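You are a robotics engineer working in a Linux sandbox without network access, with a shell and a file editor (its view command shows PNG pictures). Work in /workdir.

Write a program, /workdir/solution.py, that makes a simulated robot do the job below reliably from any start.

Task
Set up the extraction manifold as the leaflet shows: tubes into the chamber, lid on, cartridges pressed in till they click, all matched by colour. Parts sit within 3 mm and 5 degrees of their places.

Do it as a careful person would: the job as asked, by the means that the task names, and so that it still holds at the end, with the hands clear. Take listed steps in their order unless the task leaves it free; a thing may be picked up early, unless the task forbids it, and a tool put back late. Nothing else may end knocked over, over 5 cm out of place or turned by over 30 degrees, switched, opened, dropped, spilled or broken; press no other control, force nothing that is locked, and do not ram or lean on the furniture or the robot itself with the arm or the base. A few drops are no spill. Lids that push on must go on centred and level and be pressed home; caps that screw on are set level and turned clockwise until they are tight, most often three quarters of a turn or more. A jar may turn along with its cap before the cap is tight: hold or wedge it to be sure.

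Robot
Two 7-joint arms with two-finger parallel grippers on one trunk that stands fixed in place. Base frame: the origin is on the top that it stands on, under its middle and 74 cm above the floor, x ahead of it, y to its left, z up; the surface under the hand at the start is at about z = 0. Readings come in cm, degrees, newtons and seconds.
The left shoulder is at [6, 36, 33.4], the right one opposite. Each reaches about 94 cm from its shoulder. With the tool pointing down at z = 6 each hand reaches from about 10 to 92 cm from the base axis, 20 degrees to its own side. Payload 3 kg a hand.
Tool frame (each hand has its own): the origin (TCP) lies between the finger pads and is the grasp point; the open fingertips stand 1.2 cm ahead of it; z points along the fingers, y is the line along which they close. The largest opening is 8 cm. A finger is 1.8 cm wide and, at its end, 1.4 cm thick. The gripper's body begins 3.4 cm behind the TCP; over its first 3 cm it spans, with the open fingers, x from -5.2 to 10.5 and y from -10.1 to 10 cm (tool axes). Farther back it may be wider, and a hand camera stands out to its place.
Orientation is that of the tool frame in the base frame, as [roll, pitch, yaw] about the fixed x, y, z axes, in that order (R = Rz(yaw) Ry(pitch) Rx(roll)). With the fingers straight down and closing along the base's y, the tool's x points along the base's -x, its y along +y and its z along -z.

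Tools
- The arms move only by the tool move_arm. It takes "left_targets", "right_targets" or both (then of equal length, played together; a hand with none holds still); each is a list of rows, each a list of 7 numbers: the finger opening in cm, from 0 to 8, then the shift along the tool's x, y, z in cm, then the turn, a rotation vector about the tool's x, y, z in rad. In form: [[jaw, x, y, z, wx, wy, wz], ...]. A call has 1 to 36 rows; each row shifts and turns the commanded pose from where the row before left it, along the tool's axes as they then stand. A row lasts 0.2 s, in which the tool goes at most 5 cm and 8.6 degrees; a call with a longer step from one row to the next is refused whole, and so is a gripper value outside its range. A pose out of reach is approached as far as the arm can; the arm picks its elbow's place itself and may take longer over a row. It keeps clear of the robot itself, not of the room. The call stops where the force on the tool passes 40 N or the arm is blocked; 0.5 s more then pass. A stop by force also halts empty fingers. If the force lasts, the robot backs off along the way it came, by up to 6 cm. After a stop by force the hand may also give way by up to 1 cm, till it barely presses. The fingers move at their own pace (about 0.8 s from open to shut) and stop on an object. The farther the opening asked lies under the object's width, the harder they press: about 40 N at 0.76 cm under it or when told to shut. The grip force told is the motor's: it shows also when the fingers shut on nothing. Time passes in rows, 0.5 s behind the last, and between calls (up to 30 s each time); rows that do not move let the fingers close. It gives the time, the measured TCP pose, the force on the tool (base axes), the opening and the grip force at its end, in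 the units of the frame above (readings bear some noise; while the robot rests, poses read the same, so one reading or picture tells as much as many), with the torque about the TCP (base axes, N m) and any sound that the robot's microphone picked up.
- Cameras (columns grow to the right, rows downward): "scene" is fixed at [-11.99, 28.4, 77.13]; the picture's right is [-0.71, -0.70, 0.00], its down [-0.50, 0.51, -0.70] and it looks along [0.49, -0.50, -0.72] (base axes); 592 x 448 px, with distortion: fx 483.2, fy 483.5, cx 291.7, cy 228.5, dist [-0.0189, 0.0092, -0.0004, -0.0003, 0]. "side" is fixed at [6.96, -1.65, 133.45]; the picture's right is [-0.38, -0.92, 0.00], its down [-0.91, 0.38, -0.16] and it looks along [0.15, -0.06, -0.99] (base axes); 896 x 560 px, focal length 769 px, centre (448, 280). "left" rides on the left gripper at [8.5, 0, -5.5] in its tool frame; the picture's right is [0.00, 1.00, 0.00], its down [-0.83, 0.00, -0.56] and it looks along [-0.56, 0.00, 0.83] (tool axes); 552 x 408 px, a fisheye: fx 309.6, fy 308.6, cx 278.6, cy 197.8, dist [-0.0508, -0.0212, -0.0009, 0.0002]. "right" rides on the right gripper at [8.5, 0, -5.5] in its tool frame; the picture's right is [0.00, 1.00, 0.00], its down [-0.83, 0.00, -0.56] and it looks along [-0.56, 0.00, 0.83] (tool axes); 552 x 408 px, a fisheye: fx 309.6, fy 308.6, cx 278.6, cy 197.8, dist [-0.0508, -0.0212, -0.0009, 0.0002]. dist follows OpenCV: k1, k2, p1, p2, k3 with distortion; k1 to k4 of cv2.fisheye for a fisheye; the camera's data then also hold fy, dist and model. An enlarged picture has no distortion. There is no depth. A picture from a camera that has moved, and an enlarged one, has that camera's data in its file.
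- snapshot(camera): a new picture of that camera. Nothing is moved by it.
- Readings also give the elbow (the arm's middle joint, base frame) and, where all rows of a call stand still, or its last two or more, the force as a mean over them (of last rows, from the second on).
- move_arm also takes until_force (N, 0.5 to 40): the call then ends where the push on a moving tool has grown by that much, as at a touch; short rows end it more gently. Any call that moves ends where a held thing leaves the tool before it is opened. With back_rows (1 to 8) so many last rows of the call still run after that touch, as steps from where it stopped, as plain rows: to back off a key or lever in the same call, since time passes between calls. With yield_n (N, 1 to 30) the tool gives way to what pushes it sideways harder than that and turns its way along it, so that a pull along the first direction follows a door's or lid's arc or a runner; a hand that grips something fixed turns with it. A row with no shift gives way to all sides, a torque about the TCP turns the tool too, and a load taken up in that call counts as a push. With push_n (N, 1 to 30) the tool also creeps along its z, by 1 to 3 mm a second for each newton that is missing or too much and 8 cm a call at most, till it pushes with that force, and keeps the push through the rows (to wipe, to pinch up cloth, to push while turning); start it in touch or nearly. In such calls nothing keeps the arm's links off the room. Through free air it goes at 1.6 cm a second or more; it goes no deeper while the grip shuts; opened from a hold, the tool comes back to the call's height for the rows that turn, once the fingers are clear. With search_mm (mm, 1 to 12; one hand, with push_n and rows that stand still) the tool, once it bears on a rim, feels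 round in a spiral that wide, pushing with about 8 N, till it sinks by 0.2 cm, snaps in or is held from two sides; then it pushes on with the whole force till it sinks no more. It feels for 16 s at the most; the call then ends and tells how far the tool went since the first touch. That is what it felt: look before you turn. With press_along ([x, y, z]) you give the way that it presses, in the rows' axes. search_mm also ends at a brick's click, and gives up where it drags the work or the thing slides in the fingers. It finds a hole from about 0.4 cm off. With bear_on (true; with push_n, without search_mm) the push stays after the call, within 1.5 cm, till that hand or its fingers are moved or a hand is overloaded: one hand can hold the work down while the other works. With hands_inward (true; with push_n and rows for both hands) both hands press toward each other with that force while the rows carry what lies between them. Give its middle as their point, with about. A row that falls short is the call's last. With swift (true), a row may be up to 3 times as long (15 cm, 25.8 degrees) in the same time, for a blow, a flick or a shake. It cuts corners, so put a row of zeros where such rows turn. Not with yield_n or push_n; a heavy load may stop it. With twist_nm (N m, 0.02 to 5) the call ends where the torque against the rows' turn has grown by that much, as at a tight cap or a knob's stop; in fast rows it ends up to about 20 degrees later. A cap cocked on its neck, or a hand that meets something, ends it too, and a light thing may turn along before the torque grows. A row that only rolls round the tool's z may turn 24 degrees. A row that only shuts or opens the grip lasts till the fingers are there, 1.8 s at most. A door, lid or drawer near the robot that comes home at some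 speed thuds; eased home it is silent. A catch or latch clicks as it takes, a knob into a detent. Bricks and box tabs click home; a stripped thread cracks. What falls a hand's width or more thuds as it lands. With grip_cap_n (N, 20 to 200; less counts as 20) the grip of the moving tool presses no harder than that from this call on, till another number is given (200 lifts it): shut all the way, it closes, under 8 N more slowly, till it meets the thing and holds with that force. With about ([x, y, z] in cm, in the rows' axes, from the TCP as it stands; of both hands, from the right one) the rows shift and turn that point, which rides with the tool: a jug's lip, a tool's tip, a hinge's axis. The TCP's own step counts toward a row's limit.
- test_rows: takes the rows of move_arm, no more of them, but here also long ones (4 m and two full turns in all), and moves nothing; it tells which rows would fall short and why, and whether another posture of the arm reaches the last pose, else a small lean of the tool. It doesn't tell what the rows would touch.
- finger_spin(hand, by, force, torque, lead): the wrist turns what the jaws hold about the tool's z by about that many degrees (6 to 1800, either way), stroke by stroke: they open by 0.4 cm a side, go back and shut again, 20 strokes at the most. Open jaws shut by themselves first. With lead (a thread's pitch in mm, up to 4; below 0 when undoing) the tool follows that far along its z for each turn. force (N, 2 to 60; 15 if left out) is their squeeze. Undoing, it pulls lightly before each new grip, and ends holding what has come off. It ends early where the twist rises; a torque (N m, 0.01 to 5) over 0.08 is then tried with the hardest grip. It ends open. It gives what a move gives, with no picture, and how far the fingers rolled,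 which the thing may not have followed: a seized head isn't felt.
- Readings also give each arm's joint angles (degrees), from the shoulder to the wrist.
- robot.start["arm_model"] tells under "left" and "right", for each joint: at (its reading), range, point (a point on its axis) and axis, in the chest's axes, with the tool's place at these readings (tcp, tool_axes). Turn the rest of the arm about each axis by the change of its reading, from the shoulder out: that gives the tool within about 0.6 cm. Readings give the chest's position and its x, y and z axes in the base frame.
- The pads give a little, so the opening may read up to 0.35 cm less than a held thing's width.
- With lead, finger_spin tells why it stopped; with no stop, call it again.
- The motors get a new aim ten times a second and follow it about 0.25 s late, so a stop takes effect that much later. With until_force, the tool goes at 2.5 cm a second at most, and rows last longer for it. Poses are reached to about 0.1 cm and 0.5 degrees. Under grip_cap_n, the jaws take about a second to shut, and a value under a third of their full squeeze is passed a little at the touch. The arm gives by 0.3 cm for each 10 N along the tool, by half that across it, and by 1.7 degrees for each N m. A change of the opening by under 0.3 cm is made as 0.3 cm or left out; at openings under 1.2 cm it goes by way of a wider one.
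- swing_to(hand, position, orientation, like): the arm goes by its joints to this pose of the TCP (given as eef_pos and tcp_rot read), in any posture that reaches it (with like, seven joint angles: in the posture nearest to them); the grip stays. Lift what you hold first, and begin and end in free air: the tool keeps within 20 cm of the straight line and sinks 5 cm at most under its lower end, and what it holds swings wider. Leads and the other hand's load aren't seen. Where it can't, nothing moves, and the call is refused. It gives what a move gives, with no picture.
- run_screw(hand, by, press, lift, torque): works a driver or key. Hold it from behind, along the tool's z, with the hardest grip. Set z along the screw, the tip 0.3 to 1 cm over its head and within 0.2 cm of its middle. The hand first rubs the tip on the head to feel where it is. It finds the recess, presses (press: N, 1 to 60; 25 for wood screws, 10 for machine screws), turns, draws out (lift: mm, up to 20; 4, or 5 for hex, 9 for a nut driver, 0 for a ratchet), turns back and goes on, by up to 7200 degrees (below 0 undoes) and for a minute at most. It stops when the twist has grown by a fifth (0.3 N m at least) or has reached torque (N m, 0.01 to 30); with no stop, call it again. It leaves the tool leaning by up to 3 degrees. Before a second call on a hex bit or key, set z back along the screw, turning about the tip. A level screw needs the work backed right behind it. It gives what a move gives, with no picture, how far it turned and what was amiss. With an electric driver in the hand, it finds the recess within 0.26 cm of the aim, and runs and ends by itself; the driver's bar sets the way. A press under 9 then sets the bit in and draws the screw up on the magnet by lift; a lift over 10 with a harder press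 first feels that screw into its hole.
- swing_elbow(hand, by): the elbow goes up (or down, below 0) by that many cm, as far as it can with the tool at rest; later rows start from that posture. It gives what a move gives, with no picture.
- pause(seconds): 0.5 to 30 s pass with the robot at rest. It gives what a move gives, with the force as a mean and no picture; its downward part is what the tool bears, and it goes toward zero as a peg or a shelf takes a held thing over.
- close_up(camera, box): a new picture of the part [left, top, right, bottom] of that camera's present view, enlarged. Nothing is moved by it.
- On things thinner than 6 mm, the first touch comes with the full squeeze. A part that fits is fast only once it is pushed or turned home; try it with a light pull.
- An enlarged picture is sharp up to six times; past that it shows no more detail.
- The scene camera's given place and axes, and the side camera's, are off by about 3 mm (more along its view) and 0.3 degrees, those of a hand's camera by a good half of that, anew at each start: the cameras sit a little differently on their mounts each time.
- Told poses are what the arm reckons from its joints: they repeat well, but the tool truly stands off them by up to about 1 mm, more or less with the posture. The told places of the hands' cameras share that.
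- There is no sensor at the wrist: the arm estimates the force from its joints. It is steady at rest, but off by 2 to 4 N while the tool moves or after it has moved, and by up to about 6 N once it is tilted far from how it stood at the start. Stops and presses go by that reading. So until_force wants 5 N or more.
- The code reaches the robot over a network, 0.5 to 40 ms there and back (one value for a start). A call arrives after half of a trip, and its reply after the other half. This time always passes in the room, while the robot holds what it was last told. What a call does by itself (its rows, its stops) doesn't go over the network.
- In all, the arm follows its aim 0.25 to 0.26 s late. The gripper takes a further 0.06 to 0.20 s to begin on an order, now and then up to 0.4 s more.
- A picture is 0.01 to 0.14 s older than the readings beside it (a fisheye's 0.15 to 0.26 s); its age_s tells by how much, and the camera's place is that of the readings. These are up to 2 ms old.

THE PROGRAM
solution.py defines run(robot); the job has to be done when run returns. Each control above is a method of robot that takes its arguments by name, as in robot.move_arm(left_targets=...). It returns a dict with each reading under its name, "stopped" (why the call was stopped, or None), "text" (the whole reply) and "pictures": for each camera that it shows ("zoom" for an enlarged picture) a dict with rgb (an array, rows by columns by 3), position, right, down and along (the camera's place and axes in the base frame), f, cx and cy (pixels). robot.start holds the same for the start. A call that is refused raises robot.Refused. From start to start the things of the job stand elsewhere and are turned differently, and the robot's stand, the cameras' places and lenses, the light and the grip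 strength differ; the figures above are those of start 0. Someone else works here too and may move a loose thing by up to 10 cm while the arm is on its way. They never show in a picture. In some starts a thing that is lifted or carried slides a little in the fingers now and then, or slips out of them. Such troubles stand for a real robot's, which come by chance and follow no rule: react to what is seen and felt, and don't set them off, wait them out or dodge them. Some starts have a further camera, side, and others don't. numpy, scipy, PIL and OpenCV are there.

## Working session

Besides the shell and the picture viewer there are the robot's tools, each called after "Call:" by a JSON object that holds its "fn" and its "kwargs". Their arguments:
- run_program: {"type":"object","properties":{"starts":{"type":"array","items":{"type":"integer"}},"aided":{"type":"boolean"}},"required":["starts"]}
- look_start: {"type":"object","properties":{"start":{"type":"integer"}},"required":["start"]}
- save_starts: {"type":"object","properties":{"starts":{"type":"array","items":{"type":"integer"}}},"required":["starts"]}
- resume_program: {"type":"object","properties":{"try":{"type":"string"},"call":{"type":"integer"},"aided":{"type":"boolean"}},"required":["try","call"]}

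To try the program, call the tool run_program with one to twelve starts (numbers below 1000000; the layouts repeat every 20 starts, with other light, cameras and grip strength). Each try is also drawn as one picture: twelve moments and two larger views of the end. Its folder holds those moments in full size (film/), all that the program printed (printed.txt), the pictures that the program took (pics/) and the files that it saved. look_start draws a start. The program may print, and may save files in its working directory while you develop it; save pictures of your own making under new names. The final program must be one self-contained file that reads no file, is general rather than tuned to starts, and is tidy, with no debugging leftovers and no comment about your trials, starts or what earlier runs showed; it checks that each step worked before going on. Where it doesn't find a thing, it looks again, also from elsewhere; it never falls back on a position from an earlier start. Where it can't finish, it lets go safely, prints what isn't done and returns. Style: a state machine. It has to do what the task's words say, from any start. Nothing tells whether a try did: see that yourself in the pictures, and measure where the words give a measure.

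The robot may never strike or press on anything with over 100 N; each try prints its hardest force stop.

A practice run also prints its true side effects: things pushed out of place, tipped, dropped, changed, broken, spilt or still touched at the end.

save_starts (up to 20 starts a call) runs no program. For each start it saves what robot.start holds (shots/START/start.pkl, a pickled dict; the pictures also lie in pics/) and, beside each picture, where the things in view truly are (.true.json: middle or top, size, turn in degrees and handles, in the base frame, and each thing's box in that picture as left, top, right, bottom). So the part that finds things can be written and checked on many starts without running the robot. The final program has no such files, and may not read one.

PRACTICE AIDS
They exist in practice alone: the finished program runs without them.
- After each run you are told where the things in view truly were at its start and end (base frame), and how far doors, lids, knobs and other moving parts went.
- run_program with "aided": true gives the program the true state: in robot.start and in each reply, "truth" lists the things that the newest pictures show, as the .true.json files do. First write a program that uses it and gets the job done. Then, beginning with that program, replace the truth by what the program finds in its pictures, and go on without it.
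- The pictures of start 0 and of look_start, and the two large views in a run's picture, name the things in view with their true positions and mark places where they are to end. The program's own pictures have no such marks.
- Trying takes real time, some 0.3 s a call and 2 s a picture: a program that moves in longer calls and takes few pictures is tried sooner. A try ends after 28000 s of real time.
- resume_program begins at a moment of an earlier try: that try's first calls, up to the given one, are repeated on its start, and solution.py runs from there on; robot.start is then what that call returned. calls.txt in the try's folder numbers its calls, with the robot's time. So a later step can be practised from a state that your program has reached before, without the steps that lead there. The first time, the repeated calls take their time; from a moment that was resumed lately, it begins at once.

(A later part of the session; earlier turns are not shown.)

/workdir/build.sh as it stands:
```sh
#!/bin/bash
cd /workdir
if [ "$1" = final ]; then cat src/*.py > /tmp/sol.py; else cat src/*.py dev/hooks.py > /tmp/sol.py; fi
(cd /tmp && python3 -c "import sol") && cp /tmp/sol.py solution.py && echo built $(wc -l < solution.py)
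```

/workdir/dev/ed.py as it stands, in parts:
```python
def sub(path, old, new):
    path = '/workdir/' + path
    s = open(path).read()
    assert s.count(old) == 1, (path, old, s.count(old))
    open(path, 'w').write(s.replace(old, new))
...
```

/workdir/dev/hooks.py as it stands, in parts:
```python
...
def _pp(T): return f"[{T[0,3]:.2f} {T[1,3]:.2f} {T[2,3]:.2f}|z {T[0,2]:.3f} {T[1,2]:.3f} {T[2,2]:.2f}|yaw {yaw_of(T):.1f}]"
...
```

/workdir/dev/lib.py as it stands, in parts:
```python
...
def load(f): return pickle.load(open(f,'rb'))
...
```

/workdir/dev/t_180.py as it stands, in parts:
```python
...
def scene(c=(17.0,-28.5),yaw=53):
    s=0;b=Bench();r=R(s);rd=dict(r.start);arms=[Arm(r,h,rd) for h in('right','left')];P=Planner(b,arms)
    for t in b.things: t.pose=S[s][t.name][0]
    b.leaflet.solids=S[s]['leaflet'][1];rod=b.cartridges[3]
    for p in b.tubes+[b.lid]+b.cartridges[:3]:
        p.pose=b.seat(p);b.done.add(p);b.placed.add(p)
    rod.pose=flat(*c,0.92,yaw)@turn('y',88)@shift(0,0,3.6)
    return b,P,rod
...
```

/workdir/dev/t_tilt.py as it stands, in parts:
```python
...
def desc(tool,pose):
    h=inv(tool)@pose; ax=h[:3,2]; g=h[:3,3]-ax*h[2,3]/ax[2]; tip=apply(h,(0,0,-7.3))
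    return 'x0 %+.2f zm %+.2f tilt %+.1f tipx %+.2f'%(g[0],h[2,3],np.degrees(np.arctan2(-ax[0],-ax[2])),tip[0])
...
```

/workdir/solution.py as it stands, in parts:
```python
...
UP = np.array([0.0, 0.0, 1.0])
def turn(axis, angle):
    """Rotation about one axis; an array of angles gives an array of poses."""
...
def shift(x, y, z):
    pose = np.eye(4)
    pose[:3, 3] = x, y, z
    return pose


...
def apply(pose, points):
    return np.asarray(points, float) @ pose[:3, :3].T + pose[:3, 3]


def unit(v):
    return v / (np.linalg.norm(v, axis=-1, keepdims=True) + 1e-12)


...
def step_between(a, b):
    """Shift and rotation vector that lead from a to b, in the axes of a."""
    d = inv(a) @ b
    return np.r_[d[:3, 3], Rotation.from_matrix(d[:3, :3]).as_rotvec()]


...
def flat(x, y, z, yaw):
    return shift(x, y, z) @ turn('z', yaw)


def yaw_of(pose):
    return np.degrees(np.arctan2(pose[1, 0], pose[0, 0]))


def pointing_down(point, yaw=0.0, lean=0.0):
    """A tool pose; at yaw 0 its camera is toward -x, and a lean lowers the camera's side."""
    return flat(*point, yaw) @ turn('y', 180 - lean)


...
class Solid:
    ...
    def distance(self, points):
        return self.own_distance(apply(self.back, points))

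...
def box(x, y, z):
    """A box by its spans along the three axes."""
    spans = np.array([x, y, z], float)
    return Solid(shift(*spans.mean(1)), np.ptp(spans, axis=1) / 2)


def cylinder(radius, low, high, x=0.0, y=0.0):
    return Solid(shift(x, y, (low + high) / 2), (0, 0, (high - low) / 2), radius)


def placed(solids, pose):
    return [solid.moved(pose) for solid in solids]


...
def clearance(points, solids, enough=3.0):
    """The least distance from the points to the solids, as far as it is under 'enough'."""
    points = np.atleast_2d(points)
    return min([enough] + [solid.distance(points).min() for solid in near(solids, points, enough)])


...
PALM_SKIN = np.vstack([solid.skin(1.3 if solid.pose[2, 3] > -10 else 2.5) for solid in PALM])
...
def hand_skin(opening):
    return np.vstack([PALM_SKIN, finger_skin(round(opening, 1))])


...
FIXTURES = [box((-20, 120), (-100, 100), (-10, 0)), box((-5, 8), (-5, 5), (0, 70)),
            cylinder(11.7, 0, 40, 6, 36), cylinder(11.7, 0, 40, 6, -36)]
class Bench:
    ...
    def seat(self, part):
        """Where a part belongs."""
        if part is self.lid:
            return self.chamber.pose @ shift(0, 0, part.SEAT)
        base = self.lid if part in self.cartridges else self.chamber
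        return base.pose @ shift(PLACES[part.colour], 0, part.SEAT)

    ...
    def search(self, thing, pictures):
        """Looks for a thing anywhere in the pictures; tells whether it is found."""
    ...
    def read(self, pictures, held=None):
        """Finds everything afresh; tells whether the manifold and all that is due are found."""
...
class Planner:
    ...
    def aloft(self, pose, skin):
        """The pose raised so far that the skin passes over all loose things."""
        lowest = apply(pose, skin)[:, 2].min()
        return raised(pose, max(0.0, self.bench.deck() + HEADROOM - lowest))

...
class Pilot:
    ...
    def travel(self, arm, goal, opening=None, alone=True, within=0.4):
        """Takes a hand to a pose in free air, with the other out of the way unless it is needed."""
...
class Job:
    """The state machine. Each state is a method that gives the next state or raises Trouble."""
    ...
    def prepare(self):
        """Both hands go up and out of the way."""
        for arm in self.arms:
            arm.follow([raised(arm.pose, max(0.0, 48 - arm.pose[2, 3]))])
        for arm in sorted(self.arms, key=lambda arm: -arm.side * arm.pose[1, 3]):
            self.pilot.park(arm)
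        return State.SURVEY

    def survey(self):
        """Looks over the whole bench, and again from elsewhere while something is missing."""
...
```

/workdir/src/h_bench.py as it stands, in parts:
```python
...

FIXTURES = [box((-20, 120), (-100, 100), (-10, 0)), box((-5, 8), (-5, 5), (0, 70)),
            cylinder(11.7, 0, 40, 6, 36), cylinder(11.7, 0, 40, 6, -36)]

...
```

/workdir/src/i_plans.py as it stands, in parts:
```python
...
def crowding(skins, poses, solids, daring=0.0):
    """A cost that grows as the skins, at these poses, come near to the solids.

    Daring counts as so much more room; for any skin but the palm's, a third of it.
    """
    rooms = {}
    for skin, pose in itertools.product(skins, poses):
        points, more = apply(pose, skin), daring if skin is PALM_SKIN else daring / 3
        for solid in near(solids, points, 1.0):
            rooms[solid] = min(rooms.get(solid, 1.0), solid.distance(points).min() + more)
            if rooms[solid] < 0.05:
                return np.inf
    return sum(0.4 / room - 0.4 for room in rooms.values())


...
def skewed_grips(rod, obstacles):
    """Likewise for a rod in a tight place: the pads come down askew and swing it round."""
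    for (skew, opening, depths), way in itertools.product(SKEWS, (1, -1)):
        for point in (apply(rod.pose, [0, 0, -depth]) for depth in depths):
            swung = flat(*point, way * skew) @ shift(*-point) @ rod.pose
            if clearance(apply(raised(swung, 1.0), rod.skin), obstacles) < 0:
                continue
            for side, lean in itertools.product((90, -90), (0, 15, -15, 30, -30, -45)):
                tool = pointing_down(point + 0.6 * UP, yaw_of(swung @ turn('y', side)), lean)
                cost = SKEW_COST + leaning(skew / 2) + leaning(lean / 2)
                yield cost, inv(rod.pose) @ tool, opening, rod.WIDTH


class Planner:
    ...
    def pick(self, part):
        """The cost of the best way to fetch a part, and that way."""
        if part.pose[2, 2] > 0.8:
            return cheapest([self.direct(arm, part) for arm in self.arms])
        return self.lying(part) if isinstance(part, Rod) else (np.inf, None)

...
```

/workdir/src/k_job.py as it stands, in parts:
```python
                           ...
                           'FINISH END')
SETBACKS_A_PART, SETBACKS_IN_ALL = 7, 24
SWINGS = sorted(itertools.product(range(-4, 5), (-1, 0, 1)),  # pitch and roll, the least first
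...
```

```bash
cd /workdir && export OMP_NUM_THREADS=1 OPENBLAS_NUM_THREADS=1 && cat > dev/res180.py <<'E'

# ---- DEV: resume 044_start180 at its end, with only the red cartridge left
def _resume(robot):
    import pickle
    old = pickle.load(open('/workdir/shots/0/start.pkl', 'rb')) if os.path.exists('/workdir/shots/0/start.pkl') else None
    print('keys', [k for k in robot.start if k in ('arm_model', 'pictures', 'chest position')], list(robot.start.get('pictures', {})), old is not None)
    robot.start.setdefault('pictures', {})
    for h in ('left', 'right'):
        robot.start['pictures'][h] = robot.snapshot(camera=h)['pictures'][h]
    if 'arm_model' not in robot.start: robot.start['arm_model'] = old['arm_model']
    job = Job(robot); b = job.bench
    b.chamber.pose = flat(33.1, -14.6, 0, -1); b.lid.pose = b.seat(b.lid)
    for p in b.tubes + [b.lid] + b.cartridges[:3]:
        p.pose = b.seat(p); b.done.add(p); b.placed.add(p)
    return job
E
cat > dev/probe180.py <<'E'
def run(robot):
    import re
    job = _resume(robot); job.prepare(); job.survey(); right, left = job.arms; rod = job.bench.cartridges[3]
    print(_pp(rod.pose))
    def test(arm, poses):
        rows, at = [], arm.pose
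        for g in poses: rows.append([8.0, *step_between(at, g).tolist()]); at = g
        return robot.test_rows(**{arm.hand + '_targets': rows})['text']
    for arm, side, leans in ((left, -90, (15, 20, 25, 28)), (left, 90, (-40, -47)), (right, 90, (-40, -47))):
        for lean in leans:
            res = []
            for skew, depth in ((20, 5.4), (40, 4.7), (55, 3.8), (40, 5.7)):
                point = apply(rod.pose, [0, 0, -depth]); swung = flat(*point, skew) @ shift(*-point) @ rod.pose
                tool = pointing_down(point + 0.6 * UP, yaw_of(swung @ turn('y', side)), lean)
                out = unit((point - [6, -36, 0]) * [1, 1, 0])
                if skew == 20:
                    try: job.pilot.travel(arm, job.planner.aloft(shift(*6 * out) @ tool, hand_skin(8.0)), within=3)
                    except Trouble as e: print('travel', e)
                ds = np.arange(4, -2.1, -0.25)
                t = test(arm, [shift(*4 * out + 10 * UP) @ tool] + [shift(*d * out) @ tool for d in ds]); m = re.search(r'short: row (\d+)', t)
                lim = ds[max(int(m[1]) - 3, 0)] if m else ds[-1]
                res.append(f"{lim:+.2f}(model {clearance(apply(shift(*lim * out) @ tool, PALM_SKIN), FIXTURES[1:]):+.1f}){'J' if 'joint' in t else 'S' if 'stretch' in t else ''}")
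            print(arm.hand, lean, *res)
E
./build.sh && cat dev/res180.py dev/probe180.py >> solution.py && python3 -c "import ast;ast.parse(open('solution.py').read());print('ok')"; grep -n "def run" dev/hooks.py
```

```text
built 2074
ok
```

Call:
{"fn": "resume_program", "kwargs": {"try": "044_start180", "call": 600}}

```text
start 180: the program ran to its end; ended at 1108 s after 80 calls; force stops 0; side effects: none; picture: runs/045_start180/film.png
truly, at the start (base frame, cm): manifold chamber middle [34.9, -14.6, 4.8], turned -1.0 degrees; collection tube middle [27.5, 15.6, 4.6], turned -65.0 degrees; collection tube middle [29.4, 11.6, 4.6], turned -65.0 degrees; collection tube middle [31.2, 7.6, 4.6], turned -65.0 degrees; collection tube middle [33.1, 3.7, 4.6], turned -65.0 degrees; manifold lid middle [28.7, -32.7, 2.6], turned -109.0 degrees; extraction cartridge middle [37.2, -28.7, 4.7], turned -109.0 degrees; extraction cartridge middle [35.8, -32.8, 4.7], turned -109.0 degrees; extraction cartridge middle [34.4, -37.0, 4.7], turned -109.0 degrees; extraction cartridge middle [33.0, -41.1, 4.7], turned -109.0 degrees; manifold leaflet middle [58.9, -12.5, 13.3], turned -93.0 degrees; lens wipe box middle [64.0, -61.0, 3.5], turned -97.0 degrees; cartridge holder middle [30.2, -33.2, 1.0], turned -109.0 degrees; label tape roll middle [64.0, 39.0, 1.0], turned -90.0 degrees
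truly, at the end (base frame, cm): manifold chamber middle [34.9, -14.7, 4.8], turned -1.0 degrees; collection tube middle [35.1, -14.7, 4.8], turned -65.0 degrees; collection tube middle [27.1, -14.5, 4.8], turned -19.0 degrees; collection tube middle [39.1, -14.8, 4.8], turned 136.0 degrees; collection tube middle [31.2, -14.6, 4.8], turned -65.0 degrees; manifold lid middle [33.1, -14.6, 10.8], turned -1.0 degrees; extraction cartridge middle [39.1, -14.7, 15.4], turned -21.0 degrees; extraction cartridge middle [35.1, -14.6, 15.4], turned -39.0 degrees; extraction cartridge middle [31.1, -14.5, 15.4], turned 151.0 degrees; extraction cartridge middle [17.0, -28.5, 0.9], turned 53.0 degrees; cartridge holder middle [30.6, -33.4, 1.0], turned -110.0 degrees; manifold leaflet middle [58.9, -12.5, 13.3], turned -93.0 degrees; collection tube holder middle [30.2, 9.6, 1.7], turned -64.0 degrees
keys ['chest position', 'pictures', 'arm_model'] [] True
[14.12 -26.38 1.06|z -0.808 0.588 0.04|yaw 146.5]
left 15 +0.50(model -2.7) +0.75(model -1.6) +1.00(model -1.6) +0.25(model -1.7)
left 20 -0.25(model -2.8) +0.25(model -1.7) +0.50(model -1.6) -0.25(model -1.7)
left 25 -0.50(model -2.7) -0.50(model -2.0) -0.25(model -1.9) -0.75(model -1.7)
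left 28 -0.75(model -2.6) -0.50(model -1.7) -0.50(model -1.8) -1.25(model -1.9)
left -40 +0.00(model -2.6) +0.75(model -3.0) +1.25(model -2.9) +0.50(model -2.8)
left -47 -1.00(model -2.9) -0.50(model -3.1) +0.00(model -2.9) -0.75(model -2.9)
right -40 +0.00(model -2.6) +0.75(model -3.0) +1.25(model -2.9) +0.25(model -3.1)
right -47 -0.75(model -2.6) -0.25(model -2.8) +0.25(model -2.6) -0.50(model -2.7)
```

```bash
cd /workdir && export OMP_NUM_THREADS=1 OPENBLAS_NUM_THREADS=1 && python3 - <<'E'
exec(open('dev/ed.py').read())
sub('src/h_bench.py',"""FIXTURES = [box((-20, 120), (-100, 100), (-10, 0)), box((-5, 8), (-5, 5), (0, 70)),
            cylinder(11.7, 0, 40, 6, 36), cylinder(11.7, 0, 40, 6, -36)]""","""ARM_BASES = [cylinder(11.7, 0, 40, 6, y) for y in (36, -36)]
FIXTURES = [box((-20, 120), (-100, 100), (-10, 0)), box((-5, 8), (-5, 5), (0, 70)), *ARM_BASES]""")
sub('src/i_plans.py',"""    Daring counts as so much more room; for any skin but the palm's, a third of it.
""","""    Daring counts as so much more room; for any skin but the palm's, a third of it. It counts
    threefold at the arms' bases, which the robot itself keeps clear of.
""")
sub('src/i_plans.py',"""            rooms[solid] = min(rooms.get(solid, 1.0), solid.distance(points).min() + more)
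""","""            room = solid.distance(points).min() + (3 * more if solid in ARM_BASES else more)
            rooms[solid] = min(rooms.get(solid, 1.0), room)
""")
sub('src/i_plans.py',"(0, 15, -15, 30, -30, -45)","(0, 15, -15, 25, -30, -45)")
sub('src/k_job.py',"SETBACKS_A_PART, SETBACKS_IN_ALL = 7, 24","SETBACKS_A_PART, SETBACKS_IN_ALL = 10, 28")
E
python3 - <<'E'
import sys;sys.path.insert(0,'/workdir/dev')
from t_180 import *
for d in (0,.27,.54,.8):
    b,P,rod=scene((17.0,-28.6),143);P.daring=d;c,p=P.pick(rod);print(d,round(c,1),desc(p),flush=True)
E
./build.sh && cat dev/res180.py >> solution.py && printf '\ndef run(robot):\n    _resume(robot).run()\n' >> solution.py && python3 -c "import ast;ast.parse(open('solution.py').read());print('ok')"
```

```text
0 inf NONE
0.27 inf NONE
0.54 inf NONE
0.8 18.5 l-18/d3.6/b0.65/o8.0/r20/REGRIP
built 2076
ok
```

Call:
{"fn": "resume_program", "kwargs": {"try": "044_start180", "call": 600}}

```text
start 180: the program ran to its end; ended at 1547 s after 282 calls; force stops 0; side effects: none; picture: runs/046_start180/film.png
truly, at the start (base frame, cm): manifold chamber middle [34.9, -14.6, 4.8], turned -1.0 degrees; collection tube middle [27.5, 15.6, 4.6], turned -65.0 degrees; collection tube middle [29.4, 11.6, 4.6], turned -65.0 degrees; collection tube middle [31.2, 7.6, 4.6], turned -65.0 degrees; collection tube middle [33.1, 3.7, 4.6], turned -65.0 degrees; manifold lid middle [28.7, -32.7, 2.6], turned -109.0 degrees; extraction cartridge middle [37.2, -28.7, 4.7], turned -109.0 degrees; extraction cartridge middle [35.8, -32.8, 4.7], turned -109.0 degrees; extraction cartridge middle [34.4, -37.0, 4.7], turned -109.0 degrees; extraction cartridge middle [33.0, -41.1, 4.7], turned -109.0 degrees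; manifold leaflet middle [58.9, -12.5, 13.3], turned -93.0 degrees; lens wipe box middle [64.0, -61.0, 3.5], turned -97.0 degrees; cartridge holder middle [30.2, -33.2, 1.0], turned -109.0 degrees; label tape roll middle [64.0, 39.0, 1.0], turned -90.0 degrees
truly, at the end (base frame, cm): manifold chamber middle [34.9, -14.7, 4.8], turned -1.0 degrees; collection tube middle [39.1, -14.8, 4.8], turned 136.0 degrees; manifold lid middle [33.1, -14.6, 10.8], turned -1.0 degrees; extraction cartridge middle [39.1, -14.7, 15.4], turned -21.0 degrees; extraction cartridge middle [35.1, -14.6, 15.4], turned -39.0 degrees; extraction cartridge middle [31.1, -14.5, 15.4], turned 151.0 degrees; extraction cartridge middle [17.0, -28.5, 0.9], turned 53.0 degrees
keys ['chest position', 'pictures', 'arm_model'] [] True
choose: the red cartridge cannot be reached
choose: the red cartridge cannot be reached
choose: the red cartridge cannot be reached
fetch: the left hand does not get where it is needed
fetch: the left hand does not get where it is needed
fetch: the left hand does not get where it is needed
fetch: the left hand does not get where it is needed
fetch: the left hand does not get where it is needed
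fetch: the left hand touched something on its way
fetch: the left hand touched something on its way
fetch: the left hand does not get where it is needed
Not done: red cartridge.
```

```bash
cd /workdir && grep -E "^==|TROUBLE|pick|#.*(stopped|n[0-9]+ \{'until)|swing_to|POSTURE|short" runs/046_start180/log.txt | awk '/pick/{f=1} f' | grep -v "POSTURE want \[ 19" | grep -v "swing_to.*40.79" | cut -c1-260 | awk '/== SURVEY/{s=1} /== CHOOSE/{s=0} !s' | head -90
```

```text
  pick red cartridge left tilt -18 depth 3.6 open 8.0 regrip True [17.24 -28.34 1.68|z -0.238 -0.250 -0.94|yaw 54.7]
== INSPECT red cartridge #130 real 216
  POSTURE want [ 66.  24.   8. 103.  20.  45. -66.] got [ 31.  33.  47. 103.  -8.  44. -49.] [22.34 -30.17 24.38|z -0.238 -0.250 -0.94|yaw 54.7] off 0.1/0
  POSTURE want [ 71.  19.   7. 112.  23.  40. -66.] got [ 30.  28.  50. 113.  -6.  37. -47.] [17.83 -27.72 22.74|z -0.238 -0.250 -0.94|yaw 54.7] off 0.1/0
  pick red cartridge left tilt -18 depth 3.6 open 8.0 regrip True [17.19 -28.32 1.70|z -0.244 -0.245 -0.94|yaw 54.7]
== FETCH red cartridge #136 real 229
  POSTURE want [ 70.  19.   7. 112.  23.  40. -66.] got [ 30.  28.  50. 113.  -6.  38. -47.] [17.80 -27.71 22.77|z -0.244 -0.245 -0.94|yaw 54.7] off 0.1/0
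  REHEARSE left hand would fall short: row 8 (row 8: the arm would meet the robot's body; short by 1.5 cm and 0.0 degrees; no clear posture reaches the last pose from here; it does with the tool turned by [8.0, 12.0, -5.0] degrees about the base axes)
!! TROUBLE fetch the left hand does not get where it is needed
== RECOVER red cartridge #138 real 231
   #141 t1278 l swing_to n0 {'hand': 'left', 'position': [40.7812129413129, 52.73681828568046, 64.29287503381148], 'orientation': [-178.9628619121481, 10.648021520105063, -154.74399891662415], 'like': [19.0, -36.0, -26.0, 104.0, -18.0, 98.0, 17.0]} [40.81 52.7
== CHOOSE red cartridge #141 real 238
  pick red cartridge left tilt -18 depth 3.6 open 8.0 regrip True [17.19 -28.32 1.70|z -0.244 -0.245 -0.94|yaw 54.7]
== INSPECT red cartridge #141 real 239
  pick red cartridge left tilt -18 depth 3.6 open 8.0 regrip True [17.18 -28.32 1.68|z -0.239 -0.249 -0.94|yaw 54.8]
== FETCH red cartridge #148 real 251
  REHEARSE left hand would fall short: row 8 (row 8: the arm would meet the robot's body; short by 1.7 cm and 0.0 degrees; no clear posture reaches the last pose from here; it does with the tool turned by [8.0, 12.0, -5.0] degrees about the base axes)
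!! TROUBLE fetch the left hand does not get where it is needed
== RECOVER red cartridge #150 real 253
== CHOOSE red cartridge #152 real 258
  pick red cartridge left tilt -18 depth 3.6 open 8.0 regrip True [17.18 -28.32 1.68|z -0.239 -0.249 -0.94|yaw 54.8]
== INSPECT red cartridge #152 real 259
  pick red cartridge left tilt -18 depth 3.6 open 8.0 regrip True [17.14 -28.35 1.72|z -0.251 -0.239 -0.94|yaw 54.6]
== FETCH red cartridge #159 real 270
  REHEARSE left hand would fall short: row 8 (row 8: the arm would meet the robot's body; short by 1.8 cm and 0.0 degrees; no clear posture reaches the last pose from here; it does with the tool turned by [-14.0, -2.0, 4.0] degrees about the base axes)
!! TROUBLE fetch the left hand does not get where it is needed
== RECOVER red cartridge #161 real 272
== CHOOSE red cartridge #163 real 277
  pick red cartridge left tilt -18 depth 3.6 open 8.0 regrip True [17.14 -28.35 1.72|z -0.251 -0.239 -0.94|yaw 54.6]
== INSPECT red cartridge #163 real 279
  pick red cartridge left tilt -18 depth 3.6 open 8.0 regrip True [17.21 -28.32 1.68|z -0.240 -0.248 -0.94|yaw 54.6]
== FETCH red cartridge #169 real 290
  REHEARSE left hand would fall short: row 8 (row 8: the arm would meet the robot's body; short by 1.5 cm and 0.0 degrees; no clear posture reaches the last pose from here; it does with the tool turned by [8.0, 11.0, -5.0] degrees about the base axes)
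!! TROUBLE fetch the left hand does not get where it is needed
== RECOVER red cartridge #171 real 291
== CHOOSE red cartridge #173 real 296
  pick red cartridge left tilt -18 depth 3.6 open 8.0 regrip True [17.21 -28.32 1.68|z -0.240 -0.248 -0.94|yaw 54.6]
== INSPECT red cartridge #173 real 298
  pick red cartridge left tilt -18 depth 3.6 open 8.0 regrip True [17.20 -28.30 1.70|z -0.244 -0.245 -0.94|yaw 54.7]
== FETCH red cartridge #179 real 309
  REHEARSE left hand would fall short: row 8 (row 8: the arm would meet the robot's body; short by 1.1 cm and 0.0 degrees; no clear posture reaches the last pose from here; it does with the tool turned by [8.0, 12.0, -5.0] degrees about the base axes)
!! TROUBLE fetch the left hand does not get where it is needed
== RECOVER red cartridge #181 real 310
== CHOOSE red cartridge #183 real 315
  pick red cartridge left tilt -18 depth 3.6 open 8.0 regrip True [17.28 -28.20 1.64|z -0.335 -0.374 -0.86|yaw 55.3]
== INSPECT red cartridge #183 real 317
  pick red cartridge left tilt -18 depth 3.6 open 8.0 regrip True [17.22 -28.24 1.63|z -0.333 -0.376 -0.86|yaw 55.2]
== FETCH red cartridge #189 real 328
   #192 t1389 l  n36 {'until_force': 9} [ 18.06 -27.31  10.81] F [-1.5, -1.3, 1.8] w 8.0  stopped in row 27 (left hand): the force on the tool changed by as much as was asked; the commanded pose now l 
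!! TROUBLE fetch the left hand touched something on its way
== RECOVER red cartridge #193 real 337
== CHOOSE red cartridge #225 real 386
  pick red cartridge left tilt -18 depth 3.6 open 8.0 regrip True [17.30 -28.20 1.59|z -0.317 -0.388 -0.87|yaw 55.3]
== INSPECT red cartridge #225 real 387
  POSTURE want [ 61.  21.  11. 109.  35.  39. -79.] got [ 22.  34.  55. 110.  -2.  33. -56.] [22.78 -29.38 24.47|z -0.317 -0.388 -0.87|yaw 55.3] off 0.1/0
  POSTURE want [ 69.   9.  10. 126.  42.  32. -80.] got [ 11.  23.  69. 128.   7.  24. -56.] [14.68 -23.53 24.81|z -0.317 -0.388 -0.87|yaw 55.3] off 0.1/0
  pick red cartridge left tilt -18 depth 3.6 open 8.0 regrip True [17.25 -28.23 1.62|z -0.330 -0.378 -0.87|yaw 55.1]
== FETCH red cartridge #231 real 400
  POSTURE want [ 68.  18.   9. 116.  40.  35. -81.] got [ 21.  31.  58. 118.   0.  28. -55.] [18.07 -27.29 22.93|z -0.330 -0.378 -0.87|yaw 55.1] off 0.1/0
   #234 t1462 l  n36 {'until_force': 9} [ 18.14 -27.22  10.89] F [-1.8, -0.9, 2.4] w 8.0  stopped in row 27 (left hand): the force on the tool changed by as much as was asked; the commanded pose now l 
!! TROUBLE fetch the left hand touched something on its way
== RECOVER red cartridge #235 real 407
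   #239 t1476 l swing_to n0 {'hand': 'left', 'position': [40.7812129413129, 52.73681828568046, 64.29287503381148], 'orientation': [-178.9628619121481, 10.648021520105063, -154.74399891662415], 'like': [19.0, -36.0, -26.0, 104.0, -18.0, 98.0, 17.0]} [40.71 52.7
== CHOOSE red cartridge #267 real 458
  pick red cartridge left tilt -18 depth 3.6 open 8.0 regrip True [17.31 -28.36 1.72|z -0.251 -0.239 -0.94|yaw 54.5]
== INSPECT red cartridge #267 real 459
  POSTURE want [ 67.  24.   7. 102.  21.  47. -67.] got [ 43.  28.  34. 102.   5.  45. -57.] [22.44 -30.27 24.38|z -0.251 -0.239 -0.94|yaw 54.5] off 0.1/0
  POSTURE want [ 72.  20.   5. 111.  24.  41. -67.] got [ 43.  24.  36. 112.   7.  39. -56.] [17.94 -27.76 22.82|z -0.251 -0.239 -0.94|yaw 54.5] off 0.1/0
  pick red cartridge left tilt -18 depth 3.6 open 8.0 regrip True [17.20 -28.35 1.71|z -0.248 -0.242 -0.94|yaw 54.6]
== FETCH red cartridge #273 real 472
  POSTURE want [ 73.  20.   4. 111.  25.  41. -67.] got [ 43.  23.  36. 112.   7.  38. -56.] [17.82 -27.75 22.80|z -0.248 -0.242 -0.94|yaw 54.6] off 0.0/0
  REHEARSE left hand would fall short: row 8 (row 8: the arm would meet the robot's body; short by 1.4 cm and 0.0 degrees; no clear posture reaches the last pose from here; it does with the tool turned by [8.0, 11.0, -5.0] degrees about the base axes)
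!! TROUBLE fetch the left hand does not get where it is needed
== GIVE_UP red cartridge #275 real 473
== RECOVER red cartridge #275 real 473
   #280 t1547 l swing_to n0 {'hand': 'left', 'position': [40.7812129413129, 52.73681828568046, 64.29287503381148], 'orientation': [-178.9628619121481, 10.648021520105063, -154.74399891662415], 'like': [19.0, -36.0, -26.0, 104.0, -18.0, 98.0, 17.0]} [40.82 52.7
== FINISH red cartridge #280 real 481
```

```bash
cd /workdir && python3 - <<'E'
exec(open('dev/ed.py').read())
sub('src/h_bench.py',"""ARM_BASES = [cylinder(11.7, 0, 40, 6, y) for y in (36, -36)]
FIXTURES = [box((-20, 120), (-100, 100), (-10, 0)), box((-5, 8), (-5, 5), (0, 70)), *ARM_BASES]""","""FIXTURES = [box((-20, 120), (-100, 100), (-10, 0)), box((-5, 8), (-5, 5), (0, 70)),
            cylinder(11.7, 0, 40, 6, 36), cylinder(11.7, 0, 40, 6, -36)]""")
sub('src/i_plans.py',"""    Daring counts as so much more room; for any skin but the palm's, a third of it. It counts
    threefold at the arms' bases, which the robot itself keeps clear of.
""","""    Daring counts as so much more room; for any skin but the palm's, a third of it.
""")
sub('src/i_plans.py',"""            room = solid.distance(points).min() + (3 * more if solid in ARM_BASES else more)
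            rooms[solid] = min(rooms.get(solid, 1.0), room)
""","""            rooms[solid] = min(rooms.get(solid, 1.0), solid.distance(points).min() + more)
""")
sub('src/i_plans.py',"(0, 15, -15, 25, -30, -45)","(0, 15, -15, 30, -30, -45)")
sub('src/k_job.py',"SETBACKS_A_PART, SETBACKS_IN_ALL = 10, 28","SETBACKS_A_PART, SETBACKS_IN_ALL = 7, 24")
E
./build.sh final; md5sum solution.py dev/final_v1.py
```

```text
built 1975
ec395a613bdf26518e8abd7de644cc9d  solution.py
ec395a613bdf26518e8abd7de644cc9d  dev/final_v1.py
```

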